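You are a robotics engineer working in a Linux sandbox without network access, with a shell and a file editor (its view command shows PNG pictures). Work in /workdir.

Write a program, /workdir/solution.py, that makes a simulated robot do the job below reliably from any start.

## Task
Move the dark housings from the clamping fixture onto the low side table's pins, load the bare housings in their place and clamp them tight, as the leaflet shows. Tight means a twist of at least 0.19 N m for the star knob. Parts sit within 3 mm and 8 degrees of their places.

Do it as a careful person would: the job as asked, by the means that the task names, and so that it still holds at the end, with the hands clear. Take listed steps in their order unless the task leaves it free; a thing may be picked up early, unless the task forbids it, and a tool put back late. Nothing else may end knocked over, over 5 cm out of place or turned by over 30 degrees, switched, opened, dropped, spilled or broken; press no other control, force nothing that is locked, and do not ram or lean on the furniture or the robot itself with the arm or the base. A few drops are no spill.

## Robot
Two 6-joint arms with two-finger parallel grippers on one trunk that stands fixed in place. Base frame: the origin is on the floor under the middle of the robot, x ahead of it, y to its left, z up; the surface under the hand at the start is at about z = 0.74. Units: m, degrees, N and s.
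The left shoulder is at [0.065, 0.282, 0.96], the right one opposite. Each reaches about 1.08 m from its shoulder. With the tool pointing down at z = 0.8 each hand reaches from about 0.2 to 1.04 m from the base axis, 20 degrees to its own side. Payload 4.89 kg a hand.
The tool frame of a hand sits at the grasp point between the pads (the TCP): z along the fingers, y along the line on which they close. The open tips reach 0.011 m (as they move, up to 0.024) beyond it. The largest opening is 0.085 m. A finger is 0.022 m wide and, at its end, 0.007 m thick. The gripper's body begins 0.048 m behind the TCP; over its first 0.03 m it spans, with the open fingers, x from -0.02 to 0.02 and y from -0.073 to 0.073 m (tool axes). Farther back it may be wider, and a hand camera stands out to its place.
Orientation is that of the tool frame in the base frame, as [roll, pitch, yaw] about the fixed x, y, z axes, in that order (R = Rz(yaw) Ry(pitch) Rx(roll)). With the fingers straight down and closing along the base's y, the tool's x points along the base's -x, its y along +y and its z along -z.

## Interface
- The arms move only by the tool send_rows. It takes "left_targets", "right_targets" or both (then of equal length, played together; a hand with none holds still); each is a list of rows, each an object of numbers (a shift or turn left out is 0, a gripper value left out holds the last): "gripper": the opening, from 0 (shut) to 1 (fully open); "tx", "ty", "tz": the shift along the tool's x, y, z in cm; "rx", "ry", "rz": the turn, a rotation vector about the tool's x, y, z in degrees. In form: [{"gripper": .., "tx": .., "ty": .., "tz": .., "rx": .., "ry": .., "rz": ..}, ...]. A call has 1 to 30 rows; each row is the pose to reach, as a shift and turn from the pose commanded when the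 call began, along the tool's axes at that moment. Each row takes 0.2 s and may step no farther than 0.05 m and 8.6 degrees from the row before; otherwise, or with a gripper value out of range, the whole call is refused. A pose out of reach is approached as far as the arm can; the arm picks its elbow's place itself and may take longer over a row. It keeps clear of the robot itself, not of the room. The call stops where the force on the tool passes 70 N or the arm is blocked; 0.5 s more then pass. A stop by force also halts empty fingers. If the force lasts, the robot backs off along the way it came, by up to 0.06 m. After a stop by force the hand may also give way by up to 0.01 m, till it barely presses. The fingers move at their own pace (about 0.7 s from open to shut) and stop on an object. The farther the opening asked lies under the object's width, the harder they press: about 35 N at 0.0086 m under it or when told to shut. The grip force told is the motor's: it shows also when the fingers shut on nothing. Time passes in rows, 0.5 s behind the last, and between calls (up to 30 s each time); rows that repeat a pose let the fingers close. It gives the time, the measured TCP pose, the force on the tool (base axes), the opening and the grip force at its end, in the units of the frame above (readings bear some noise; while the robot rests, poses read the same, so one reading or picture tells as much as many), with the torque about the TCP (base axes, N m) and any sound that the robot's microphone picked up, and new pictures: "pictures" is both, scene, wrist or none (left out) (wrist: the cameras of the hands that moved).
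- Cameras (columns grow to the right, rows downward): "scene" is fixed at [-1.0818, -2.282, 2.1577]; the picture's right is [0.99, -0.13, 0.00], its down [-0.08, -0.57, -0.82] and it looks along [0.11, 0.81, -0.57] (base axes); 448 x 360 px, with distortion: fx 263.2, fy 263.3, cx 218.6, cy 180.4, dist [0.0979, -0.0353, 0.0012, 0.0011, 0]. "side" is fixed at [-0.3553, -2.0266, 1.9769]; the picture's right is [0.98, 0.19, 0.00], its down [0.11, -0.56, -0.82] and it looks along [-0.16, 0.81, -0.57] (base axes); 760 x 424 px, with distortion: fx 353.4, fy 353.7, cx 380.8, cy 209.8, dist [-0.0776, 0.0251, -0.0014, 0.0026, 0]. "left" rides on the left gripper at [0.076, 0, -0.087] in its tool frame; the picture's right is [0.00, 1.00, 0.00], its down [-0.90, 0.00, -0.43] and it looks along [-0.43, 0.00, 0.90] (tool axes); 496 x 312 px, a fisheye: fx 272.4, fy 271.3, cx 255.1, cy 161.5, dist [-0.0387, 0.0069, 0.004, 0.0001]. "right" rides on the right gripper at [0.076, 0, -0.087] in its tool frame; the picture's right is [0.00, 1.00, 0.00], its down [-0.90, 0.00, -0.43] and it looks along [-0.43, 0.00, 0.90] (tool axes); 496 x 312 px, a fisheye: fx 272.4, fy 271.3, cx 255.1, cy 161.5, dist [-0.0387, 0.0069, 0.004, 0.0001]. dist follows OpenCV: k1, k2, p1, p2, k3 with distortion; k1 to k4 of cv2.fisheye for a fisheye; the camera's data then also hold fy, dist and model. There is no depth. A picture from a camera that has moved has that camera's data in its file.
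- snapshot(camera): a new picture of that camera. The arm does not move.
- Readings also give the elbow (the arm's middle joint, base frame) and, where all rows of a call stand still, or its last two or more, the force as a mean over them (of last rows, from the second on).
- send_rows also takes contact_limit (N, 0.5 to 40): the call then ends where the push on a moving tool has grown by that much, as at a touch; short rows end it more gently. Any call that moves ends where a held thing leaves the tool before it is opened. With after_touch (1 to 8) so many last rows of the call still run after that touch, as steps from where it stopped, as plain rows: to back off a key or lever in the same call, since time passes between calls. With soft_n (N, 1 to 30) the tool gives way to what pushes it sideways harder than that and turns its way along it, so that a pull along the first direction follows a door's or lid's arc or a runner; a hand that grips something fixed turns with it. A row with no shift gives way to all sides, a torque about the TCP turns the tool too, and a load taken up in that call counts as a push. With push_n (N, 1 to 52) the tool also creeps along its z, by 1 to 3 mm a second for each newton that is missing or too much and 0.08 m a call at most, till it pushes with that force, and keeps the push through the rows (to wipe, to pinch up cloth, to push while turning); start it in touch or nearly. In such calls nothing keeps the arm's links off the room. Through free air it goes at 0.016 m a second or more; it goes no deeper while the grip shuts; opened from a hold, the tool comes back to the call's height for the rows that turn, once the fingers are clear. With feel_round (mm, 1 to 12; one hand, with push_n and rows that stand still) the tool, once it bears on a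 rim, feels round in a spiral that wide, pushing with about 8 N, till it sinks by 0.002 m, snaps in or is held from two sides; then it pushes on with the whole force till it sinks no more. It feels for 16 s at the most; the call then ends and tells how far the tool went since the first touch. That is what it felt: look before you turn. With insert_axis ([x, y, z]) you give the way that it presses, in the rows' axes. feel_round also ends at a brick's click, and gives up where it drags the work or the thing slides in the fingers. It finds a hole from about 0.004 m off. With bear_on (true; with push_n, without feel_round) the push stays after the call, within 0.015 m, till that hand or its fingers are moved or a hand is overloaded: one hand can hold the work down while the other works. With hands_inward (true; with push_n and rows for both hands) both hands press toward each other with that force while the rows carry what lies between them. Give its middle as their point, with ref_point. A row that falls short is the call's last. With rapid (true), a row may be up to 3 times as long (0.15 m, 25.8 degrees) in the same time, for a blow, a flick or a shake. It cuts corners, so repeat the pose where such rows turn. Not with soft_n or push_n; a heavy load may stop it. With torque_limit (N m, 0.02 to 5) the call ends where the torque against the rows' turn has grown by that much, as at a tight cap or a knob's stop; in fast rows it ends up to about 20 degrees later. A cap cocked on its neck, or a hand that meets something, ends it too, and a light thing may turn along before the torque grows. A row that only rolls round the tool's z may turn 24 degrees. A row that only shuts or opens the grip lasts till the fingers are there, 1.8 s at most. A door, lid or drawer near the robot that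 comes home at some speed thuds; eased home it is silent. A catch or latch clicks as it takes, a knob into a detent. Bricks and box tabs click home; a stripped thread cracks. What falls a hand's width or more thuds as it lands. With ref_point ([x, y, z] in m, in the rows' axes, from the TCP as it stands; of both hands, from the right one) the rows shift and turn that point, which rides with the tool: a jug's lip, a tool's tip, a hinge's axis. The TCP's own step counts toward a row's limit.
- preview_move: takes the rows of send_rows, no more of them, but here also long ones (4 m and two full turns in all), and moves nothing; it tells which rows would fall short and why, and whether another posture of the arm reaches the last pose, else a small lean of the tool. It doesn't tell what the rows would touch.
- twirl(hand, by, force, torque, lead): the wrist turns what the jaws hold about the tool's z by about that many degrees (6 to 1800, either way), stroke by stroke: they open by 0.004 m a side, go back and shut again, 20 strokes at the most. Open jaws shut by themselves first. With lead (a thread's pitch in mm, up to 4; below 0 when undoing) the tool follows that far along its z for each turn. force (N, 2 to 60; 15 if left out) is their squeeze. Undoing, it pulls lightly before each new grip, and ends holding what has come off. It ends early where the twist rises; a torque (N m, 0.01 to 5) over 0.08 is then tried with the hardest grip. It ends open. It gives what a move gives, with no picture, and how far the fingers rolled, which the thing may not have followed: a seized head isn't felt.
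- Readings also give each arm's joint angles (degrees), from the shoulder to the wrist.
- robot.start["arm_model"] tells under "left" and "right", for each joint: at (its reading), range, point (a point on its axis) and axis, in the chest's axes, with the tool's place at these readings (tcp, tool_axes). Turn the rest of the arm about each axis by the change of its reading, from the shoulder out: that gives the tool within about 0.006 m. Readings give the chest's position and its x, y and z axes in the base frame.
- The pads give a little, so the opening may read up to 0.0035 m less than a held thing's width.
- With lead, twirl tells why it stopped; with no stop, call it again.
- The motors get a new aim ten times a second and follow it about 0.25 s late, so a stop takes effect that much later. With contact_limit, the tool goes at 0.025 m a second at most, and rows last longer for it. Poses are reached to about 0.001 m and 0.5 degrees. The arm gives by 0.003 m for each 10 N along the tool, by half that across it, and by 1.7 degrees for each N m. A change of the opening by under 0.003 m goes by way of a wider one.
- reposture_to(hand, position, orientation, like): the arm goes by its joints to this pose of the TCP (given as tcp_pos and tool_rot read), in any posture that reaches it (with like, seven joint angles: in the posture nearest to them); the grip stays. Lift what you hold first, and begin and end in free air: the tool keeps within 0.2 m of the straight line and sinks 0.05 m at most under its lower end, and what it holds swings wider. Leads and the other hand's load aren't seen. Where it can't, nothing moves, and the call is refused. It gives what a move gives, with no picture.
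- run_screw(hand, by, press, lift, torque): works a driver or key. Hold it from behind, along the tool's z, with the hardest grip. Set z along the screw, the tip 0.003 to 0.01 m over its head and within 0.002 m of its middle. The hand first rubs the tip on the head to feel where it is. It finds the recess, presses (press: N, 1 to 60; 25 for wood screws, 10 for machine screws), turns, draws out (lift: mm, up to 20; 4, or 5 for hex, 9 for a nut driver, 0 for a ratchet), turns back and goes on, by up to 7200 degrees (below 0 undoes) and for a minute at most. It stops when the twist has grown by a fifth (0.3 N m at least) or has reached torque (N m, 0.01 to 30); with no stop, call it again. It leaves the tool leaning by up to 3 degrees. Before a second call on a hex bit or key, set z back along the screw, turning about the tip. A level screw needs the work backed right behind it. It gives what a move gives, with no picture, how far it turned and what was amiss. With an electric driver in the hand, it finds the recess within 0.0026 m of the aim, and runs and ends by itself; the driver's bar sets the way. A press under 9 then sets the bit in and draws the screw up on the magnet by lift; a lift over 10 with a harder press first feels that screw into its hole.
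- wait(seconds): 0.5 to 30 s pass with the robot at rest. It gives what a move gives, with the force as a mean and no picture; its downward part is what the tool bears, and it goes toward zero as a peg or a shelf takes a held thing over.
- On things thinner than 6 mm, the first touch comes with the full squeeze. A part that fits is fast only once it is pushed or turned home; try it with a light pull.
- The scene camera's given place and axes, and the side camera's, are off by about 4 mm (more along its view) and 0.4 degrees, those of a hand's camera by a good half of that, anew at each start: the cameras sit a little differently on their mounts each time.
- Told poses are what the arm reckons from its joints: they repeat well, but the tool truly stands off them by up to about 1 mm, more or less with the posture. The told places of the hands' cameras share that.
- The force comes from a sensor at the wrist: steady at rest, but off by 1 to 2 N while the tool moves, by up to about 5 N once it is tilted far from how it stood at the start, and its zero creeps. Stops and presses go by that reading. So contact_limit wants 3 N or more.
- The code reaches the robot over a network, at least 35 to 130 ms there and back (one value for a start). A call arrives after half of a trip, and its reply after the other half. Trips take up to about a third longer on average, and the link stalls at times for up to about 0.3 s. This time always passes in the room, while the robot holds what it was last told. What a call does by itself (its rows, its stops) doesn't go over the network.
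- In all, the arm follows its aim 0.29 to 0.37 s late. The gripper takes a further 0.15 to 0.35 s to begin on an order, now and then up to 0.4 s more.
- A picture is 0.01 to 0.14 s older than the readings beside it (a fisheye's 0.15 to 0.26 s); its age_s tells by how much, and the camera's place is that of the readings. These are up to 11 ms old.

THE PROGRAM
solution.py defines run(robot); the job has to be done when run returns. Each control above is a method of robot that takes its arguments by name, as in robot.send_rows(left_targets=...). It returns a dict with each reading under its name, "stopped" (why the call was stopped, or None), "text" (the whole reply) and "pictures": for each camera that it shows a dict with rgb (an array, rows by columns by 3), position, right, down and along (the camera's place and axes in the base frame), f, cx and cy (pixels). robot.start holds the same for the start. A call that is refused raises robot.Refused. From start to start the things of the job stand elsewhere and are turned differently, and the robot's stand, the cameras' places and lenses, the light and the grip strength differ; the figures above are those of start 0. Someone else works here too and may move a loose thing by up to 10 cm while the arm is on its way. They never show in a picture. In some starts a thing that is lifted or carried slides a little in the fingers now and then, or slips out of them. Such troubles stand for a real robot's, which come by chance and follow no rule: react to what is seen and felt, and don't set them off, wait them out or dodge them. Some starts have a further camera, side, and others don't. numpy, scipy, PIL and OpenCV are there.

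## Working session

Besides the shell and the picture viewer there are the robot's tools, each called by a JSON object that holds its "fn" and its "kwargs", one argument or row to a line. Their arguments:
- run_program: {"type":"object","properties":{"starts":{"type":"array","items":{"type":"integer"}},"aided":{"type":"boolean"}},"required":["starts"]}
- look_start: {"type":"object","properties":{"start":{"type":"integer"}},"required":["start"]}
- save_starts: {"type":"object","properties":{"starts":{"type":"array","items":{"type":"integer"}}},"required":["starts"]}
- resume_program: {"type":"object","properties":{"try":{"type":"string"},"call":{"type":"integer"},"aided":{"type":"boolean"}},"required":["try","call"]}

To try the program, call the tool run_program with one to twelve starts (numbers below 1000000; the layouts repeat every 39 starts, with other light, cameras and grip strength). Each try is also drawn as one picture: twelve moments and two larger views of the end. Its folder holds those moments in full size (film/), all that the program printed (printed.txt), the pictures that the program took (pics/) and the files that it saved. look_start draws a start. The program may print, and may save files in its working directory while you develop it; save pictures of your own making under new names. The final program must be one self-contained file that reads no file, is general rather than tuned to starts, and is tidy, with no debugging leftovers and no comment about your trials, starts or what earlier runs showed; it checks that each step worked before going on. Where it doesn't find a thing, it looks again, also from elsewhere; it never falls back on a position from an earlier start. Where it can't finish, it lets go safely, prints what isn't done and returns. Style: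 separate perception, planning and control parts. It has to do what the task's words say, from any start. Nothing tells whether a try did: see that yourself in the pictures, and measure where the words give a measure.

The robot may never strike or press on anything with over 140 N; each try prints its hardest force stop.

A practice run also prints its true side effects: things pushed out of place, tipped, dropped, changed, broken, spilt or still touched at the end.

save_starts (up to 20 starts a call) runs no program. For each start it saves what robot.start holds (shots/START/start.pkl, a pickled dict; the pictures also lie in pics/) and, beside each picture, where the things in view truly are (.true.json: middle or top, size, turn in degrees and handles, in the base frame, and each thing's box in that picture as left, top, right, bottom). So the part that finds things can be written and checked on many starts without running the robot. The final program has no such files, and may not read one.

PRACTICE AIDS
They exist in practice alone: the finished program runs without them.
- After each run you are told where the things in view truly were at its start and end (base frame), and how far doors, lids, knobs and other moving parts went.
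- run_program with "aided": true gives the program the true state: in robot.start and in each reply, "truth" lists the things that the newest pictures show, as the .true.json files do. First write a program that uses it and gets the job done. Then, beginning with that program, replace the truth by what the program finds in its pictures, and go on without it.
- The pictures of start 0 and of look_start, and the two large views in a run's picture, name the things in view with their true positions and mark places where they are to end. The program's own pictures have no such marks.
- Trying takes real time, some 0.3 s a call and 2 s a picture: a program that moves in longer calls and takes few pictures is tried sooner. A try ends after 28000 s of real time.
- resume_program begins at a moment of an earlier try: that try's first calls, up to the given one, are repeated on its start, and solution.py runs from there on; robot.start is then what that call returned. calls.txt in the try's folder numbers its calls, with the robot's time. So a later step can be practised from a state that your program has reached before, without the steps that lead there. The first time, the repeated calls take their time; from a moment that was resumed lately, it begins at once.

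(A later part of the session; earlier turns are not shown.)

{"fn": "run_program", "kwargs": {
  "starts": [70047,70048,70049,70050,70051,70052,70053,70054,70055,70056,70057,70058]
}}

```text
start 70047: the program ran to its end; ended at 996 s after 385 calls; force stops 0; side effects: none; picture: runs/034_start70047/film.png
truly, at the start (base frame, m): small bare housing middle [0.876, -0.167, 0.782], turned -112.0 degrees; small dark housing middle [0.886, -0.311, 0.782], turned -51.0 degrees; small bare housing middle [0.949, 0.021, 0.782], turned 105.0 degrees; small dark housing middle [0.576, -0.353, 0.782], turned -1.0 degrees; small bare housing middle [0.786, -0.053, 0.782], turned 23.0 degrees; small dark housing middle [0.577, -0.129, 0.782], turned -46.0 degrees; small bare housing middle [0.721, 0.049, 0.782], turned 164.0 degrees; small dark housing middle [0.675, -0.302, 0.808], turned -90.0 degrees; clamp spider middle [0.855, 0.181, 0.75], turned 6.0 degrees; star knob middle [0.539, -0.721, 0.75], turned -176.0 degrees
truly, at the end (base frame, m): small bare housing middle [0.775, -0.302, 0.808], turned -90.0 degrees; small dark housing middle [0.793, -0.593, 0.851], turned -90.0 degrees; small bare housing middle [0.675, -0.302, 0.808], turned -90.0 degrees; small dark housing middle [0.793, -0.475, 0.851], turned -90.0 degrees; small bare housing middle [0.675, -0.198, 0.808], turned 90.0 degrees; small dark housing middle [0.697, -0.593, 0.851], turned -90.0 degrees; small bare housing middle [0.775, -0.198, 0.808], turned 90.0 degrees; small dark housing middle [0.697, -0.475, 0.851], turned -90.0 degrees; clamp spider middle [0.725, -0.25, 0.86], turned 0.0 degrees; star knob middle [0.725, -0.25, 0.88], turned -80.0 degrees
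Trouble: the right hand didn't get through: stopped in row 6 (right hand): the held thing left the tool; the commanded pose is now the measured one.
Done: all parts are seated, and the star knob has borne a twist of 0.38 N m.

start 70048: the program ran to its end; ended at 981 s after 364 calls; force stops 0; side effects: none; picture: runs/034_start70048/film.png
truly, at the start (base frame, m): small bare housing middle [0.873, -0.032, 0.782], turned -59.0 degrees; small dark housing middle [0.855, -0.185, 0.782], turned -56.0 degrees; small bare housing middle [0.995, 0.02, 0.782], turned -57.0 degrees; small dark housing middle [0.638, -0.237, 0.796], turned 95.0 degrees; small bare housing middle [0.735, -0.095, 0.782], turned 174.0 degrees; small dark housing middle [0.626, 0.057, 0.782], turned 14.0 degrees; small bare housing middle [0.612, -0.063, 0.782], turned -169.0 degrees; small dark housing middle [0.9, -0.409, 0.782], turned 47.0 degrees; clamp spider middle [0.809, 0.211, 0.75], turned -30.0 degrees; star knob middle [0.775, -0.75, 0.75], turned -72.0 degrees
truly, at the end (base frame, m): small bare housing middle [0.675, -0.302, 0.808], turned -90.0 degrees; small dark housing middle [0.793, -0.475, 0.851], turned -90.0 degrees; small bare housing middle [0.675, -0.198, 0.808], turned 90.0 degrees; small dark housing middle [0.697, -0.475, 0.851], turned -90.0 degrees; small bare housing middle [0.775, -0.198, 0.808], turned 90.0 degrees; small dark housing middle [0.793, -0.593, 0.851], turned -90.0 degrees; small bare housing middle [0.775, -0.302, 0.808], turned -90.0 degrees; small dark housing middle [0.697, -0.593, 0.851], turned -90.0 degrees; clamp spider middle [0.725, -0.25, 0.86], turned -90.0 degrees; star knob middle [0.725,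 -0.25, 0.88], turned 0.0 degrees
Done: all parts are seated, and the star knob has borne a twist of 0.38 N m.

start 70049: the program ran to its end; ended at 1102 s after 416 calls; force stops 0; side effects: none; picture: runs/034_start70049/film.png
truly, at the start (base frame, m): small bare housing middle [0.774, -0.015, 0.782], turned 65.0 degrees; small dark housing middle [0.725, -0.206, 0.766], turned -94.0 degrees; small bare housing middle [0.648, 0.051, 0.782], turned -180.0 degrees; small dark housing middle [0.58, -0.169, 0.796], turned 109.0 degrees; small bare housing middle [0.627, -0.035, 0.782], turned -6.0 degrees; small dark housing middle [0.45, -0.166, 0.789], turned -68.0 degrees; small bare housing middle [0.481, -0.022, 0.782], turned -46.0 degrees; small dark housing middle [0.451, -0.418, 0.782], turned 100.0 degrees; clamp spider middle [0.551, 0.253, 0.75], turned 119.0 degrees; star knob middle [0.731, -0.711, 0.75], turned 172.0 degrees
truly, at the end (base frame, m): small bare housing middle [0.625, -0.198, 0.808], turned 90.0 degrees; small dark housing middle [0.643, -0.593, 0.851], turned -90.0 degrees; small bare housing middle [0.525, -0.198, 0.808], turned 90.0 degrees; small dark housing middle [0.547, -0.593, 0.851], turned -90.0 degrees; small bare housing middle [0.525, -0.302, 0.808], turned -90.0 degrees; small dark housing middle [0.643, -0.475, 0.851], turned -90.0 degrees; small bare housing middle [0.625, -0.302, 0.808], turned -89.0 degrees; small dark housing middle [0.547, -0.475, 0.851], turned -90.0 degrees; clamp spider middle [0.575, -0.25, 0.86], turned 90.0 degrees; star knob middle [0.575, -0.25, 0.88], turned -160.0 degrees
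Trouble: the right hand didn't get through: stopped in row 5 (right hand): the held thing left the tool; the commanded pose is now the measured one.
Trouble: the right hand didn't get through: stopped in row 5 (right hand): the held thing left the tool; the commanded pose is now the measured one.
Done: all parts are seated, and the star knob has borne a twist of 0.38 N m.

start 70050: the program ran to its end; ended at 918 s after 328 calls; force stops 0; side effects: none; picture: runs/034_start70050/film.png
truly, at the start (base frame, m): small bare housing middle [0.773, -0.159, 0.782], turned -11.0 degrees; small dark housing middle [0.659, 0.08, 0.782], turned -105.0 degrees; small bare housing middle [0.794, 0.029, 0.782], turned -10.0 degrees; small dark housing middle [0.772, -0.303, 0.782], turned -62.0 degrees; small bare housing middle [0.824, 0.199, 0.782], turned 73.0 degrees; small dark housing middle [0.517, -0.425, 0.782], turned 154.0 degrees; small bare housing middle [0.533, -0.022, 0.782], turned 124.0 degrees; small dark housing middle [0.489, -0.164, 0.782], turned 68.0 degrees; clamp spider middle [0.615, 0.235, 0.75], turned 130.0 degrees; star knob middle [0.526, -0.713, 0.75], turned -53.0 degrees
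truly, at the end (base frame, m): small bare housing middle [0.575, -0.148, 0.808], turned 91.0 degrees; small dark housing middle [0.693, -0.543, 0.851], turned -91.0 degrees; small bare housing middle [0.675, -0.252, 0.808], turned -90.0 degrees; small dark housing middle [0.693, -0.425, 0.851], turned -90.0 degrees; small bare housing middle [0.575, -0.252, 0.808], turned -90.0 degrees; small dark housing middle [0.597, -0.425, 0.851], turned -90.0 degrees; small bare housing middle [0.675, -0.148, 0.808], turned 90.0 degrees; small dark housing middle [0.597, -0.543, 0.851], turned -90.0 degrees; clamp spider middle [0.625, -0.2, 0.86], turned 90.0 degrees; star knob middle [0.625, -0.2, 0.88], turned -50.0 degrees
Trouble: the dark housing isn't where it was expected.
Done: all parts are seated, and the star knob has borne a twist of 0.38 N m.

start 70051: the program ran to its end; ended at 831 s after 306 calls; force stops 0; side effects: none; picture: runs/034_start70051/film.png
truly, at the start (base frame, m): small bare housing middle [0.708, 0.005, 0.782], turned 90.0 degrees; small dark housing middle [0.625, -0.048, 0.808], turned 90.0 degrees; small bare housing middle [0.775, 0.139, 0.782], turned -151.0 degrees; small dark housing middle [0.446, -0.287, 0.782], turned -15.0 degrees; small bare housing middle [0.615, 0.089, 0.782], turned 176.0 degrees; small dark housing middle [0.525, -0.048, 0.808], turned 90.0 degrees; small bare housing middle [0.423, -0.124, 0.782], turned 80.0 degrees; small dark housing middle [0.525, -0.152, 0.808], turned -90.0 degrees; clamp spider middle [0.619, 0.343, 0.75], turned 130.0 degrees; star knob middle [0.752, -0.195, 0.75], turned -48.0 degrees
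truly, at the end (base frame, m): small bare housing middle [0.625, -0.048, 0.808], turned 90.0 degrees; small dark housing middle [0.547, -0.325, 0.851], turned -90.0 degrees; small bare housing middle [0.525, -0.048, 0.808], turned 90.0 degrees; small dark housing middle [0.547, -0.443, 0.851], turned -90.0 degrees; small bare housing middle [0.525, -0.152, 0.808], turned -90.0 degrees; small dark housing middle [0.643, -0.443, 0.851], turned -90.0 degrees; small bare housing middle [0.625, -0.152, 0.808], turned -90.0 degrees; small dark housing middle [0.643, -0.325, 0.851], turned -90.0 degrees; clamp spider middle [0.575, -0.1, 0.86], turned 90.0 degrees; star knob middle [0.575, -0.1, 0.88], turned -40.0 degrees
Done: all parts are seated, and the star knob has borne a twist of 0.38 N m.

start 70052: the program ran to its end; ended at 888 s after 335 calls; force stops 0; side effects: none; picture: runs/034_start70052/film.png
truly, at the start (base frame, m): small bare housing middle [0.421, -0.013, 0.782], turned 89.0 degrees; small dark housing middle [0.465, -0.098, 0.766], turned 108.0 degrees; small bare housing middle [0.767, -0.126, 0.782], turned 175.0 degrees; small dark housing middle [0.774, -0.229, 0.782], turned -95.0 degrees; small bare housing middle [0.835, 0.155, 0.782], turned -86.0 degrees; small dark housing middle [0.74, 0.109, 0.782], turned -81.0 degrees; small bare housing middle [0.554, 0.126, 0.782], turned -4.0 degrees; small dark housing middle [0.478, -0.229, 0.782], turned -19.0 degrees; clamp spider middle [0.592, 0.308, 0.75], turned 10.0 degrees; star knob middle [0.775, -0.626, 0.75], turned 34.0 degrees
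truly, at the end (base frame, m): small bare housing middle [0.575, -0.098, 0.808], turned 90.0 degrees; small dark housing middle [0.597, -0.375, 0.851], turned -90.0 degrees; small bare housing middle [0.675, -0.098, 0.808], turned 90.0 degrees; small dark housing middle [0.693, -0.375, 0.851], turned -90.0 degrees; small bare housing middle [0.575, -0.202, 0.808], turned -89.0 degrees; small dark housing middle [0.693, -0.493, 0.851], turned -90.0 degrees; small bare housing middle [0.675, -0.202, 0.808], turned -90.0 degrees; small dark housing middle [0.597, -0.493, 0.851], turned -90.0 degrees; clamp spider middle [0.625, -0.15, 0.86], turned 0.0 degrees; star knob middle [0.625, -0.15, 0.88], turned 40.0 degrees
Done: all parts are seated, and the star knob has borne a twist of 0.38 N m.

start 70053: the program ran to its end; ended at 910 s after 329 calls; force stops 0; side effects: none; picture: runs/034_start70053/film.png
truly, at the start (base frame, m): small bare housing middle [0.85, -0.085, 0.782], turned 87.0 degrees; small dark housing middle [0.713, 0.035, 0.782], turned 178.0 degrees; small bare housing middle [0.881, 0.016, 0.782], turned -4.0 degrees; small dark housing middle [0.884, -0.354, 0.782], turned -54.0 degrees; small bare housing middle [0.572, -0.11, 0.782], turned 33.0 degrees; small dark housing middle [0.91, -0.232, 0.782], turned -88.0 degrees; small bare housing middle [0.847, 0.127, 0.782], turned -44.0 degrees; small dark housing middle [0.724, -0.313, 0.796], turned -94.0 degrees; clamp spider middle [0.533, 0.156, 0.75], turned 27.0 degrees; star knob middle [0.643, -0.726, 0.75], turned 145.0 degrees
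truly, at the end (base frame, m): small bare housing middle [0.775, -0.198, 0.808], turned 90.0 degrees; small dark housing middle [0.793, -0.475, 0.851], turned -90.0 degrees; small bare housing middle [0.775, -0.302, 0.808], turned -90.0 degrees; small dark housing middle [0.697, -0.593, 0.851], turned -90.0 degrees; small bare housing middle [0.675, -0.302, 0.808], turned -90.0 degrees; small dark housing middle [0.793, -0.593, 0.851], turned -90.0 degrees; small bare housing middle [0.675, -0.198, 0.808], turned 90.0 degrees; small dark housing middle [0.697, -0.475, 0.851], turned -90.0 degrees; clamp spider middle [0.725, -0.25, 0.86], turned 0.0 degrees; star knob middle [0.725, -0.25, 0.88], turned 140.0 degrees
Trouble: the dark housing isn't where it was expected.
Done: all parts are seated, and the star knob has borne a twist of 0.38 N m.

start 70054: the program ran to its end; ended at 830 s after 308 calls; force stops 0; side effects: none; picture: runs/034_start70054/film.png
truly, at the start (base frame, m): small bare housing middle [0.388, -0.04, 0.782], turned -80.0 degrees; small dark housing middle [0.543, 0.027, 0.782], turned -94.0 degrees; small bare housing middle [0.858, 0.094, 0.782], turned -23.0 degrees; small dark housing middle [0.737, -0.146, 0.782], turned -50.0 degrees; small bare housing middle [0.695, 0.069, 0.782], turned 179.0 degrees; small dark housing middle [0.425, -0.201, 0.782], turned -139.0 degrees; small bare housing middle [0.531, 0.187, 0.782], turned 107.0 degrees; small dark housing middle [0.74, -0.388, 0.782], turned -149.0 degrees; clamp spider middle [0.697, 0.208, 0.75], turned -177.0 degrees; star knob middle [0.755, -0.535, 0.75], turned 25.0 degrees
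truly, at the end (base frame, m): small bare housing middle [0.525, -0.202, 0.808], turned -90.0 degrees; small dark housing middle [0.643, -0.493, 0.851], turned -90.0 degrees; small bare housing middle [0.625, -0.202, 0.808], turned -90.0 degrees; small dark housing middle [0.643, -0.375, 0.851], turned -90.0 degrees; small bare housing middle [0.525, -0.098, 0.808], turned 90.0 degrees; small dark housing middle [0.547, -0.375, 0.851], turned -90.0 degrees; small bare housing middle [0.625, -0.098, 0.808], turned 90.0 degrees; small dark housing middle [0.547, -0.493, 0.851], turned -90.0 degrees; clamp spider middle [0.575, -0.15, 0.86], turned 90.0 degrees; star knob middle [0.575, -0.15, 0.88], turned 60.0 degrees
Done: all parts are seated, and the star knob has borne a twist of 0.38 N m.

start 70055: the program ran to its end; ended at 926 s after 339 calls; force stops 0; side effects: none; picture: runs/034_start70055/film.png
truly, at the start (base frame, m): small bare housing middle [0.57, 0.012, 0.782], turned -162.0 degrees; small dark housing middle [0.432, -0.11, 0.782], turned 5.0 degrees; small bare housing middle [0.828, 0.045, 0.782], turned -97.0 degrees; small dark housing middle [0.719, -0.073, 0.782], turned -137.0 degrees; small bare housing middle [0.548, -0.097, 0.782], turned -21.0 degrees; small dark housing middle [0.491, 0.109, 0.782], turned 1.0 degrees; small bare housing middle [0.702, -0.24, 0.782], turned -98.0 degrees; small dark housing middle [0.44, -0.217, 0.782], turned -122.0 degrees; clamp spider middle [0.748, 0.221, 0.75], turned -147.0 degrees; star knob middle [0.471, -0.503, 0.75], turned -63.0 degrees; leaflet middle [0.886, -0.376, 0.873], turned -87.0 degrees
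truly, at the end (base frame, m): small bare housing middle [0.625, -0.198, 0.808], turned 90.0 degrees; small dark housing middle [0.547, -0.593, 0.851], turned -90.0 degrees; small bare housing middle [0.525, -0.198, 0.808], turned 90.0 degrees; small dark housing middle [0.547, -0.475, 0.851], turned -90.0 degrees; small bare housing middle [0.525, -0.302, 0.808], turned -90.0 degrees; small dark housing middle [0.643, -0.475, 0.851], turned -90.0 degrees; small bare housing middle [0.625, -0.302, 0.808], turned -90.0 degrees; small dark housing middle [0.643, -0.593, 0.851], turned -90.0 degrees; clamp spider middle [0.575, -0.25, 0.86], turned -180.0 degrees; star knob middle [0.575, -0.25, 0.88], turned -40.0 degrees
Done: all parts are seated, and the star knob has borne a twist of 0.38 N m.

start 70056: the program ran to its end; ended at 971 s after 339 calls; force stops 0; side effects: none; picture: runs/034_start70056/film.png
truly, at the start (base frame, m): small bare housing middle [0.68, -0.066, 0.782], turned 13.0 degrees; small dark housing middle [0.573, -0.355, 0.796], turned 1.0 degrees; small bare housing middle [0.799, 0.03, 0.782], turned -103.0 degrees; small dark housing middle [0.731, -0.227, 0.782], turned -71.0 degrees; small bare housing middle [0.444, -0.076, 0.782], turned -165.0 degrees; small dark housing middle [0.438, -0.203, 0.782], turned 118.0 degrees; small bare housing middle [0.406, 0.155, 0.782], turned 17.0 degrees; small dark housing middle [0.709, -0.353, 0.782], turned 87.0 degrees; clamp spider middle [0.747, 0.221, 0.75], turned 3.0 degrees; star knob middle [0.515, -0.743, 0.75], turned 175.0 degrees
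truly, at the end (base frame, m): small bare housing middle [0.525, -0.198, 0.808], turned 90.0 degrees; small dark housing middle [0.643, -0.593, 0.851], turned -90.0 degrees; small bare housing middle [0.625, -0.198, 0.808], turned 90.0 degrees; small dark housing middle [0.643, -0.475, 0.851], turned -90.0 degrees; small bare housing middle [0.625, -0.302, 0.808], turned -90.0 degrees; small dark housing middle [0.547, -0.475, 0.851], turned -90.0 degrees; small bare housing middle [0.525, -0.302, 0.808], turned -90.0 degrees; small dark housing middle [0.547, -0.593, 0.851], turned -90.0 degrees; clamp spider middle [0.575, -0.25, 0.86], turned 0.0 degrees; star knob middle [0.575, -0.25, 0.88], turned 179.0 degrees
Trouble: the dark housing isn't where it was expected.
Trouble: the dark housing isn't where it was expected.
Done: all parts are seated, and the star knob has borne a twist of 0.38 N m.

start 70057: the program ran to its end; ended at 851 s after 329 calls; force stops 0; side effects: none; picture: runs/034_start70057/film.png
truly, at the start (base frame, m): small bare housing middle [0.824, -0.02, 0.782], turned -33.0 degrees; small dark housing middle [0.531, -0.26, 0.782], turned -11.0 degrees; small bare housing middle [0.742, 0.127, 0.782], turned 36.0 degrees; small dark housing middle [0.657, -0.028, 0.782], turned 132.0 degrees; small bare housing middle [0.599, 0.151, 0.782], turned 124.0 degrees; small dark housing middle [0.549, -0.064, 0.782], turned -112.0 degrees; small bare housing middle [0.813, -0.234, 0.782], turned 86.0 degrees; small dark housing middle [0.539, -0.374, 0.782], turned 169.0 degrees; clamp spider middle [0.779, 0.301, 0.75], turned 20.0 degrees; star knob middle [0.776, -0.673, 0.75], turned -47.0 degrees
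truly, at the end (base frame, m): small bare housing middle [0.725, -0.252, 0.808], turned -90.0 degrees; small dark housing middle [0.647, -0.543, 0.851], turned -90.0 degrees; small bare housing middle [0.625, -0.148, 0.808], turned 90.0 degrees; small dark housing middle [0.743, -0.543, 0.851], turned -90.0 degrees; small bare housing middle [0.625, -0.252, 0.808], turned -90.0 degrees; small dark housing middle [0.743, -0.425, 0.851], turned -90.0 degrees; small bare housing middle [0.725, -0.148, 0.808], turned 90.0 degrees; small dark housing middle [0.647, -0.425, 0.851], turned -90.0 degrees; clamp spider middle [0.675, -0.2, 0.86], turned -90.0 degrees; star knob middle [0.675, -0.2, 0.88], turned -50.0 degrees
Trouble: the dark housing isn't where it was expected.
Done: all parts are seated, and the star knob has borne a twist of 0.38 N m.

start 70058: the program ran to its end; ended at 932 s after 327 calls; force stops 0; side effects: none; picture: runs/034_start70058/film.png
truly, at the start (base frame, m): small bare housing middle [0.87, 0.253, 0.782], turned 179.0 degrees; small dark housing middle [0.549, -0.36, 0.782], turned -117.0 degrees; small bare housing middle [0.596, 0.146, 0.782], turned 170.0 degrees; small dark housing middle [0.863, -0.166, 0.782], turned -77.0 degrees; small bare housing middle [0.748, 0.089, 0.782], turned 101.0 degrees; small dark housing middle [0.546, -0.09, 0.788], turned -93.0 degrees; small bare housing middle [0.527, 0.023, 0.782], turned -21.0 degrees; small dark housing middle [0.542, -0.253, 0.79], turned 5.0 degrees; clamp spider middle [0.683, 0.316, 0.75], turned -56.0 degrees; star knob middle [0.622, -0.6, 0.75], turned 162.0 degrees
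truly, at the end (base frame, m): small bare housing middle [0.625, -0.202, 0.808], turned -89.0 degrees; small dark housing middle [0.743, -0.375, 0.851], turned -90.0 degrees; small bare housing middle [0.625, -0.098, 0.808], turned 90.0 degrees; small dark housing middle [0.743, -0.493, 0.851], turned -90.0 degrees; small bare housing middle [0.725, -0.098, 0.808], turned 90.0 degrees; small dark housing middle [0.647, -0.493, 0.851], turned -90.0 degrees; small bare housing middle [0.725, -0.202, 0.808], turned -90.0 degrees; small dark housing middle [0.647, -0.375, 0.851], turned -90.0 degrees; clamp spider middle [0.675, -0.15, 0.86], turned -90.0 degrees; star knob middle [0.675, -0.15, 0.88], turned -120.0 degrees
Trouble: the bare housing isn't where it was expected.
Done: all parts are seated, and the star knob has borne a twist of 0.38 N m.
```

```bash
cd /workdir; grep -n "open(" solution.py
```

```text
1278:            drops = seats + ([] if self.in_the_open(thing) else self.spots(thing))
1386:    def in_the_open(self, thing):
```

View /workdir/runs/034_start70049/film.png

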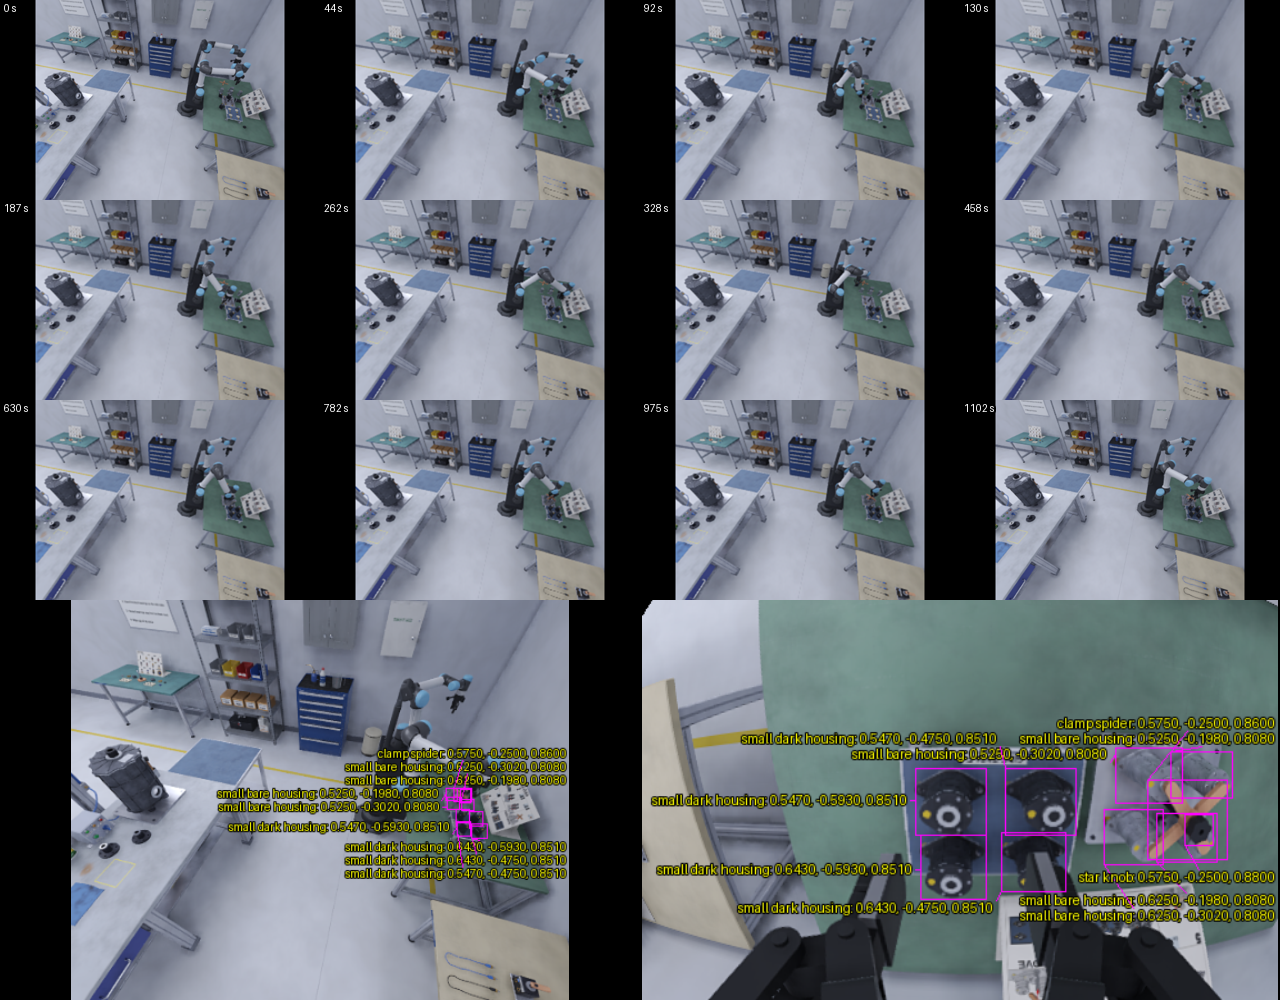

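{"fn": "run_program", "kwargs": {
  "starts": [70059,70060,70061,70062,70063,70064,70065,70066,70067,70068,70069,70070]
}}

```text
start 70059: the program ran to its end; ended at 1122 s after 422 calls; force stops 0; side effects: none; picture: runs/035_start70059/film.png
truly, at the start (base frame, m): small bare housing middle [0.573, 0.012, 0.782], turned 95.0 degrees; small dark housing middle [0.82, -0.038, 0.782], turned 157.0 degrees; small bare housing middle [0.951, 0.015, 0.782], turned -66.0 degrees; small dark housing middle [0.817, -0.347, 0.766], turned 88.0 degrees; small bare housing middle [0.682, -0.018, 0.782], turned 99.0 degrees; small dark housing middle [0.549, -0.47, 0.782], turned -114.0 degrees; small bare housing middle [0.821, -0.178, 0.782], turned -147.0 degrees; small dark housing middle [0.548, -0.279, 0.79], turned 0.0 degrees; clamp spider middle [0.818, 0.189, 0.75], turned -82.0 degrees; star knob middle [0.846, -0.693, 0.75], turned -28.0 degrees
truly, at the end (base frame, m): small bare housing middle [0.625, -0.198, 0.808], turned 90.0 degrees; small dark housing middle [0.743, -0.475, 0.851], turned -90.0 degrees; small bare housing middle [0.625, -0.302, 0.808], turned -90.0 degrees; small dark housing middle [0.743, -0.593, 0.851], turned -90.0 degrees; small bare housing middle [0.725, -0.198, 0.808], turned 90.0 degrees; small dark housing middle [0.647, -0.475, 0.851], turned -90.0 degrees; small bare housing middle [0.725, -0.302, 0.808], turned -90.0 degrees; small dark housing middle [0.647, -0.593, 0.851], turned -90.0 degrees; clamp spider middle [0.675, -0.25, 0.86], turned -90.0 degrees; star knob middle [0.675, -0.25, 0.88], turned 50.0 degrees
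Trouble: the dark housing isn't where it was expected.
Done: all parts are seated, and the star knob has borne a twist of 0.38 N m.

start 70060: the program ran to its end; ended at 854 s after 311 calls; force stops 0; side effects: none; picture: runs/035_start70060/film.png
truly, at the start (base frame, m): small bare housing middle [0.742, -0.032, 0.782], turned -94.0 degrees; small dark housing middle [0.474, 0.069, 0.782], turned 72.0 degrees; small bare housing middle [0.787, 0.137, 0.782], turned -69.0 degrees; small dark housing middle [0.44, -0.182, 0.782], turned -109.0 degrees; small bare housing middle [0.666, 0.111, 0.782], turned 9.0 degrees; small dark housing middle [0.525, -0.048, 0.808], turned 90.0 degrees; small bare housing middle [0.449, 0.202, 0.782], turned -101.0 degrees; small dark housing middle [0.564, -0.209, 0.796], turned -87.0 degrees; clamp spider middle [0.733, 0.298, 0.75], turned 28.0 degrees; star knob middle [0.746, -0.34, 0.75], turned -38.0 degrees
truly, at the end (base frame, m): small bare housing middle [0.625, -0.152, 0.808], turned -90.0 degrees; small dark housing middle [0.547, -0.443, 0.851], turned -89.0 degrees; small bare housing middle [0.625, -0.048, 0.808], turned 90.0 degrees; small dark housing middle [0.643, -0.325, 0.851], turned -90.0 degrees; small bare housing middle [0.525, -0.048, 0.808], turned 90.0 degrees; small dark housing middle [0.547, -0.325, 0.851], turned -90.0 degrees; small bare housing middle [0.525, -0.152, 0.808], turned -91.0 degrees; small dark housing middle [0.643, -0.443, 0.851], turned -90.0 degrees; clamp spider middle [0.575, -0.1, 0.86], turned 0.0 degrees; star knob middle [0.575, -0.1, 0.88], turned -20.0 degrees
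Done: all parts are seated, and the star knob has borne a twist of 0.38 N m.

start 70061: the program ran to its end; ended at 910 s after 331 calls; force stops 0; side effects: none; picture: runs/035_start70061/film.png
truly, at the start (base frame, m): small bare housing middle [0.771, -0.062, 0.782], turned 12.0 degrees; small dark housing middle [0.777, -0.241, 0.782], turned 2.0 degrees; small bare housing middle [0.749, 0.181, 0.782], turned -165.0 degrees; small dark housing middle [0.782, -0.469, 0.782], turned -139.0 degrees; small bare housing middle [0.576, -0.077, 0.782], turned 175.0 degrees; small dark housing middle [0.482, -0.196, 0.782], turned 13.0 degrees; small bare housing middle [0.618, 0.033, 0.782], turned -173.0 degrees; small dark housing middle [0.761, -0.386, 0.788], turned -3.0 degrees; clamp spider middle [0.516, 0.178, 0.75], turned 142.0 degrees; star knob middle [0.674, -0.681, 0.75], turned 170.0 degrees; leaflet middle [0.96, -0.254, 0.873], turned -88.0 degrees
truly, at the end (base frame, m): small bare housing middle [0.575, -0.302, 0.808], turned -90.0 degrees; small dark housing middle [0.597, -0.592, 0.851], turned -90.0 degrees; small bare housing middle [0.575, -0.198, 0.808], turned 91.0 degrees; small dark housing middle [0.693, -0.475, 0.851], turned -90.0 degrees; small bare housing middle [0.675, -0.198, 0.808], turned 91.0 degrees; small dark housing middle [0.597, -0.475, 0.851], turned -90.0 degrees; small bare housing middle [0.675, -0.301, 0.808], turned -90.0 degrees; small dark housing middle [0.693, -0.593, 0.851], turned -90.0 degrees; clamp spider middle [0.625, -0.25, 0.86], turned 90.0 degrees; star knob middle [0.625, -0.25, 0.88], turned -130.0 degrees
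Done: all parts are seated, and the star knob has borne a twist of 0.38 N m.

start 70062: the program ran to its end; ended at 953 s after 335 calls; force stops 0; side effects: none; picture: runs/035_start70062/film.png
truly, at the start (base frame, m): small bare housing middle [0.89, 0.031, 0.782], turned 16.0 degrees; small dark housing middle [0.604, -0.365, 0.782], turned -165.0 degrees; small bare housing middle [0.836, 0.166, 0.782], turned 176.0 degrees; small dark housing middle [0.889, -0.287, 0.782], turned -66.0 degrees; small bare housing middle [0.866, -0.116, 0.782], turned -45.0 degrees; small dark housing middle [0.581, -0.229, 0.782], turned 165.0 degrees; small bare housing middle [0.567, 0.009, 0.782], turned -147.0 degrees; small dark housing middle [0.723, -0.25, 0.796], turned -156.0 degrees; clamp spider middle [0.638, 0.216, 0.75], turned -6.0 degrees; star knob middle [0.597, -0.66, 0.75], turned -133.0 degrees
truly, at the end (base frame, m): small bare housing middle [0.675, -0.202, 0.808], turned -90.0 degrees; small dark housing middle [0.697, -0.375, 0.851], turned -90.0 degrees; small bare housing middle [0.675, -0.098, 0.808], turned 90.0 degrees; small dark housing middle [0.697, -0.493, 0.851], turned -90.0 degrees; small bare housing middle [0.775, -0.202, 0.808], turned -90.0 degrees; small dark housing middle [0.793, -0.493, 0.851], turned -90.0 degrees; small bare housing middle [0.775, -0.098, 0.808], turned 90.0 degrees; small dark housing middle [0.793, -0.375, 0.851], turned -90.0 degrees; clamp spider middle [0.725, -0.15, 0.86], turned 0.0 degrees; star knob middle [0.725, -0.15, 0.88], turned -80.0 degrees
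Trouble: the dark housing isn't where it was expected.
Done: all parts are seated, and the star knob has borne a twist of 0.38 N m.

start 70063: the program ran to its end; ended at 968 s after 366 calls; force stops 0; side effects: none; picture: runs/035_start70063/film.png
truly, at the start (base frame, m): small bare housing middle [0.784, 0.034, 0.782], turned -18.0 degrees; small dark housing middle [0.725, -0.098, 0.808], turned 90.0 degrees; small bare housing middle [0.496, 0.253, 0.782], turned 75.0 degrees; small dark housing middle [0.823, -0.283, 0.782], turned 161.0 degrees; small bare housing middle [0.496, -0.005, 0.782], turned -36.0 degrees; small dark housing middle [0.849, -0.097, 0.782], turned -179.0 degrees; small bare housing middle [0.654, 0.133, 0.782], turned -39.0 degrees; small dark housing middle [0.519, -0.31, 0.766], turned -79.0 degrees; clamp spider middle [0.753, 0.295, 0.75], turned -46.0 degrees; star knob middle [0.504, -0.574, 0.75], turned 63.0 degrees
truly, at the end (base frame, m): small bare housing middle [0.725, -0.098, 0.808], turned 90.0 degrees; small dark housing middle [0.647, -0.493, 0.851], turned -90.0 degrees; small bare housing middle [0.625, -0.098, 0.808], turned 90.0 degrees; small dark housing middle [0.743, -0.493, 0.851], turned -90.0 degrees; small bare housing middle [0.625, -0.202, 0.808], turned -90.0 degrees; small dark housing middle [0.743, -0.375, 0.851], turned -90.0 degrees; small bare housing middle [0.725, -0.202, 0.808], turned -90.0 degrees; small dark housing middle [0.647, -0.375, 0.851], turned -89.0 degrees; clamp spider middle [0.675, -0.15, 0.86], turned -90.0 degrees; star knob middle [0.675, -0.15, 0.88], turned 50.0 degrees
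Trouble: the right hand didn't get through: stopped in row 11 (right hand): the held thing left the tool; the commanded pose is now the measured one.
Done: all parts are seated, and the star knob has borne a twist of 0.38 N m.

start 70064: the program ran to its end; ended at 951 s after 355 calls; force stops 0; side effects: none; picture: runs/035_start70064/film.png
truly, at the start (base frame, m): small bare housing middle [0.484, 0.04, 0.782], turned 61.0 degrees; small dark housing middle [0.728, -0.193, 0.782], turned 130.0 degrees; small bare housing middle [0.801, 0.148, 0.782], turned 161.0 degrees; small dark housing middle [0.707, -0.05, 0.79], turned -178.0 degrees; small bare housing middle [0.408, -0.089, 0.782], turned -47.0 degrees; small dark housing middle [0.44, -0.188, 0.79], turned -179.0 degrees; small bare housing middle [0.671, 0.132, 0.782], turned 45.0 degrees; small dark housing middle [0.447, -0.355, 0.782], turned 107.0 degrees; clamp spider middle [0.67, 0.327, 0.75], turned 178.0 degrees; star knob middle [0.488, -0.671, 0.75], turned -45.0 degrees; leaflet middle [0.915, -0.212, 0.873], turned -91.0 degrees
truly, at the end (base frame, m): small bare housing middle [0.525, -0.098, 0.808], turned 90.0 degrees; small dark housing middle [0.643, -0.375, 0.851], turned -90.0 degrees; small bare housing middle [0.525, -0.202, 0.808], turned -90.0 degrees; small dark housing middle [0.643, -0.493, 0.851], turned -90.0 degrees; small bare housing middle [0.625, -0.202, 0.808], turned -90.0 degrees; small dark housing middle [0.547, -0.493, 0.851], turned -90.0 degrees; small bare housing middle [0.625, -0.098, 0.808], turned 90.0 degrees; small dark housing middle [0.547, -0.375, 0.851], turned -90.0 degrees; clamp spider middle [0.575,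 -0.15, 0.86], turned 180.0 degrees; star knob middle [0.575, -0.15, 0.88], turned 51.0 degrees
Trouble: the bare housing isn't where it was expected.
Done: all parts are seated, and the star knob has borne a twist of 0.38 N m.

start 70065: the program ran to its end; ended at 1058 s after 386 calls; force stops 0; side effects: none; picture: runs/035_start70065/film.png
truly, at the start (base frame, m): small bare housing middle [0.745, 0.017, 0.782], turned 33.0 degrees; small dark housing middle [0.758, -0.14, 0.782], turned -104.0 degrees; small bare housing middle [0.777, 0.212, 0.782], turned 178.0 degrees; small dark housing middle [0.781, -0.368, 0.782], turned -91.0 degrees; small bare housing middle [0.496, -0.033, 0.782], turned -11.0 degrees; small dark housing middle [0.473, -0.122, 0.766], turned 74.0 degrees; small bare housing middle [0.576, 0.052, 0.782], turned -1.0 degrees; small dark housing middle [0.511, -0.418, 0.782], turned -44.0 degrees; clamp spider middle [0.563, 0.221, 0.75], turned 90.0 degrees; star knob middle [0.472, -0.678, 0.75], turned 112.0 degrees
truly, at the end (base frame, m): small bare housing middle [0.575, -0.148, 0.808], turned 90.0 degrees; small dark housing middle [0.693, -0.425, 0.851], turned -90.0 degrees; small bare housing middle [0.675, -0.148, 0.808], turned 90.0 degrees; small dark housing middle [0.693, -0.543, 0.851], turned -90.0 degrees; small bare housing middle [0.675, -0.252, 0.808], turned -90.0 degrees; small dark housing middle [0.597, -0.425, 0.851], turned -90.0 degrees; small bare housing middle [0.575, -0.252, 0.808], turned -91.0 degrees; small dark housing middle [0.597, -0.543, 0.851], turned -90.0 degrees; clamp spider middle [0.625, -0.2, 0.86], turned 90.0 degrees; star knob middle [0.625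, -0.2, 0.88], turned 150.0 degrees
Trouble: the bare housing isn't where it was expected.
Done: all parts are seated, and the star knob has borne a twist of 0.38 N m.

start 70066: the program ran to its end; ended at 1092 s after 401 calls; force stops 0; side effects: none; picture: runs/035_start70066/film.png
truly, at the start (base frame, m): small bare housing middle [0.433, -0.188, 0.782], turned 149.0 degrees; small dark housing middle [0.708, -0.174, 0.788], turned 151.0 degrees; small bare housing middle [0.784, -0.038, 0.782], turned 15.0 degrees; small dark housing middle [0.451, -0.476, 0.782], turned 94.0 degrees; small bare housing middle [0.569, -0.098, 0.782], turned 49.0 degrees; small dark housing middle [0.737, -0.368, 0.766], turned 93.0 degrees; small bare housing middle [0.741, 0.128, 0.782], turned 88.0 degrees; small dark housing middle [0.418, -0.308, 0.766], turned 89.0 degrees; clamp spider middle [0.563, 0.156, 0.75], turned 104.0 degrees; star knob middle [0.737, -0.485, 0.75], turned 87.0 degrees
truly, at the end (base frame, m): small bare housing middle [0.625, -0.248, 0.808], turned 90.0 degrees; small dark housing middle [0.643, -0.525, 0.851], turned -90.0 degrees; small bare housing middle [0.525, -0.352, 0.808], turned -90.0 degrees; small dark housing middle [0.547, -0.643, 0.851], turned -90.0 degrees; small bare housing middle [0.625, -0.352, 0.808], turned -90.0 degrees; small dark housing middle [0.547, -0.525, 0.851], turned -90.0 degrees; small bare housing middle [0.525, -0.248, 0.808], turned 91.0 degrees; small dark housing middle [0.643, -0.643, 0.851], turned -90.0 degrees; clamp spider middle [0.575, -0.3, 0.86], turned 90.0 degrees; star knob middle [0.575, -0.3, 0.88], turned 80.0 degrees
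Done: all parts are seated, and the star knob has borne a twist of 0.38 N m.

start 70067: the program ran to its end; ended at 1110 s after 411 calls; force stops 0; side effects: none; picture: runs/035_start70067/film.png
truly, at the start (base frame, m): small bare housing middle [0.608, 0.026, 0.782], turned 17.0 degrees; small dark housing middle [0.769, -0.083, 0.782], turned -95.0 degrees; small bare housing middle [0.782, 0.037, 0.782], turned 79.0 degrees; small dark housing middle [0.571, -0.398, 0.766], turned 88.0 degrees; small bare housing middle [0.89, -0.204, 0.782], turned -85.0 degrees; small dark housing middle [0.872, -0.365, 0.766], turned -89.0 degrees; small bare housing middle [0.568, -0.157, 0.782], turned -126.0 degrees; small dark housing middle [0.878, -0.508, 0.782], turned 119.0 degrees; clamp spider middle [0.836, 0.204, 0.75], turned -36.0 degrees; star knob middle [0.759, -0.763, 0.75], turned 4.0 degrees
truly, at the end (base frame, m): small bare housing middle [0.675, -0.352, 0.808], turned -90.0 degrees; small dark housing middle [0.793, -0.525, 0.851], turned -90.0 degrees; small bare housing middle [0.775, -0.248, 0.808], turned 90.0 degrees; small dark housing middle [0.697, -0.643, 0.851], turned -90.0 degrees; small bare housing middle [0.775, -0.352, 0.808], turned -90.0 degrees; small dark housing middle [0.697, -0.525, 0.851], turned -90.0 degrees; small bare housing middle [0.675, -0.248, 0.808], turned 90.0 degrees; small dark housing middle [0.793, -0.642, 0.851], turned -90.0 degrees; clamp spider middle [0.726, -0.299, 0.86], turned -90.0 degrees; star knob middle [0.725, -0.3, 0.88], turned 10.0 degrees
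Done: all parts are seated, and the star knob has borne a twist of 0.38 N m.

start 70068: the program ran to its end; ended at 1102 s after 392 calls; force stops 0; side effects: none; picture: runs/035_start70068/film.png
truly, at the start (base frame, m): small bare housing middle [0.625, -0.072, 0.782], turned -31.0 degrees; small dark housing middle [0.73, -0.302, 0.782], turned -69.0 degrees; small bare housing middle [0.865, 0.009, 0.782], turned -108.0 degrees; small dark housing middle [0.566, -0.341, 0.796], turned 77.0 degrees; small bare housing middle [0.442, -0.096, 0.782], turned -179.0 degrees; small dark housing middle [0.42, -0.269, 0.766], turned -55.0 degrees; small bare housing middle [0.548, 0.031, 0.782], turned -13.0 degrees; small dark housing middle [0.419, -0.391, 0.766], turned -49.0 degrees; clamp spider middle [0.729, 0.089, 0.75], turned -68.0 degrees; star knob middle [0.627, -0.73, 0.75], turned -100.0 degrees; leaflet middle [0.912, -0.303, 0.873], turned -88.0 degrees
truly, at the end (base frame, m): small bare housing middle [0.525, -0.302, 0.808], turned -90.0 degrees; small dark housing middle [0.643, -0.475, 0.851], turned -89.0 degrees; small bare housing middle [0.525, -0.198, 0.808], turned 90.0 degrees; small dark housing middle [0.547, -0.593, 0.851], turned -90.0 degrees; small bare housing middle [0.625, -0.197, 0.808], turned 90.0 degrees; small dark housing middle [0.643, -0.592, 0.851], turned -90.0 degrees; small bare housing middle [0.625, -0.302, 0.808], turned -90.0 degrees; small dark housing middle [0.547, -0.475, 0.851], turned -90.0 degrees; clamp spider middle [0.575, -0.25, 0.86], turned -90.0 degrees; star knob middle [0.575, -0.25, 0.88], turned -10.0 degrees
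Trouble: the right hand didn't get through: stopped in row 12 (right hand): the held thing left the tool; the commanded pose is now the measured one.
Done: all parts are seated, and the star knob has borne a twist of 0.38 N m.

start 70069: the program ran to its end; ended at 856 s after 314 calls; force stops 0; side effects: none; picture: runs/035_start70069/film.png
truly, at the start (base frame, m): small bare housing middle [0.833, 0.006, 0.782], turned -8.0 degrees; small dark housing middle [0.725, -0.098, 0.808], turned 90.0 degrees; small bare housing middle [0.782, 0.111, 0.782], turned 59.0 degrees; small dark housing middle [0.725, -0.202, 0.808], turned -90.0 degrees; small bare housing middle [0.552, -0.109, 0.782], turned 68.0 degrees; small dark housing middle [0.847, -0.2, 0.782], turned 27.0 degrees; small bare housing middle [0.505, 0.052, 0.782], turned 168.0 degrees; small dark housing middle [0.825, -0.332, 0.782], turned -91.0 degrees; clamp spider middle [0.825, 0.282, 0.75], turned -5.0 degrees; star knob middle [0.46, -0.239, 0.75], turned -53.0 degrees
truly, at the end (base frame, m): small bare housing middle [0.725, -0.202, 0.808], turned -90.0 degrees; small dark housing middle [0.647, -0.375, 0.851], turned -90.0 degrees; small bare housing middle [0.725, -0.098, 0.808], turned 90.0 degrees; small dark housing middle [0.743, -0.375, 0.851], turned -90.0 degrees; small bare housing middle [0.625, -0.202, 0.808], turned -90.0 degrees; small dark housing middle [0.647, -0.493, 0.851], turned -90.0 degrees; small bare housing middle [0.625, -0.098, 0.808], turned 90.0 degrees; small dark housing middle [0.743, -0.493, 0.851], turned -90.0 degrees; clamp spider middle [0.675, -0.15, 0.86], turned 0.0 degrees; star knob middle [0.675, -0.15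, 0.88], turned -10.0 degrees
Done: all parts are seated, and the star knob has borne a twist of 0.38 N m.

start 70070: the program ran to its end; ended at 845 s after 306 calls; force stops 0; side effects: none; picture: runs/035_start70070/film.png
truly, at the start (base frame, m): small bare housing middle [0.503, -0.114, 0.782], turned 49.0 degrees; small dark housing middle [0.529, -0.375, 0.782], turned 97.0 degrees; small bare housing middle [0.776, -0.083, 0.782], turned -130.0 degrees; small dark housing middle [0.807, -0.4, 0.79], turned -178.0 degrees; small bare housing middle [0.606, 0.096, 0.782], turned -133.0 degrees; small dark housing middle [0.807, -0.21, 0.782], turned -47.0 degrees; small bare housing middle [0.597, -0.011, 0.782], turned -7.0 degrees; small dark housing middle [0.625, -0.352, 0.808], turned -90.0 degrees; clamp spider middle [0.78, 0.07, 0.75], turned 98.0 degrees; star knob middle [0.859, -0.512, 0.75], turned -122.0 degrees
truly, at the end (base frame, m): small bare housing middle [0.625, -0.248, 0.808], turned 90.0 degrees; small dark housing middle [0.647, -0.643, 0.851], turned -90.0 degrees; small bare housing middle [0.725, -0.352, 0.808], turned -90.0 degrees; small dark housing middle [0.647, -0.525, 0.851], turned -90.0 degrees; small bare housing middle [0.725, -0.248, 0.808], turned 90.0 degrees; small dark housing middle [0.743, -0.525, 0.851], turned -90.0 degrees; small bare housing middle [0.625, -0.352, 0.808], turned -90.0 degrees; small dark housing middle [0.743, -0.643, 0.851], turned -90.0 degrees; clamp spider middle [0.675, -0.3, 0.86], turned 90.0 degrees; star knob middle [0.675, -0.3, 0.88], turned -80.0 degrees
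Done: all parts are seated, and the star knob has borne a twist of 0.38 N m.
```

```bash
cd /workdir && md5sum solution.py final_v4.py && wc -l solution.py && python3 -c "import ast;ast.parse(open('solution.py').read());print('ok')" && grep -nE "open\(|pickle|truth|imwrite|np\.save|np\.load" solution.py | head; grep -niE "#.*(start [0-9]|trial|earlier run|debug|TODO)" solution.py | head; sed -n 1,40p solution.py
```

```text
55512ff08f7f6a141927248dfc0994d3  solution.py
55512ff08f7f6a141927248dfc0994d3  final_v4.py
2017 solution.py
ok
1278:            drops = seats + ([] if self.in_the_open(thing) else self.spots(thing))
1386:    def in_the_open(self, thing):
"""Change the housings on a clamping fixture.

The dark housings go onto the side table's pins, the bare ones onto the fixture's pins, then
the spider goes onto the post and the star knob is screwed tight. The parts of this file:

    geometry     poses and outlines
    shapes       what the things and the gripper look like
    perception   finds the things in the pictures of the hands' cameras
    planning     chooses grasps, free spots and paths that touch nothing
    control      moves the arms and checks every step
    job          the order of the work
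"""
import itertools
from contextlib import contextmanager, suppress
from dataclasses import dataclass, replace
from functools import cache, cached_property
from operator import itemgetter

import cv2
import numpy as np
from scipy.linalg import block_diag
from scipy.sparse.csgraph import dijkstra
from scipy.spatial import ConvexHull, distance_matrix
from scipy.spatial.transform import Rotation

MM = 0.001
TABLE_Z = 0.74
HANDS = ("right", "left")
TWIST = 0.38        # N m; twice what counts as tight


# ---------------------------------------------------------------------------------------------
# Geometry
# ---------------------------------------------------------------------------------------------

def frame(position=(0.0, 0.0, 0.0), rotation=np.eye(3)):
    """A pose as a 4 x 4 matrix, or a stack of them."""
    position, rotation = np.asarray(position, float), np.asarray(rotation, float)
    pose = np.zeros(np.broadcast_shapes(position.shape[:-1], rotation.shape[:-2]) + (4, 4))
    pose[..., :3, :3], pose[..., :3, 3], pose[..., 3, 3] = rotation, position, 1.0
```

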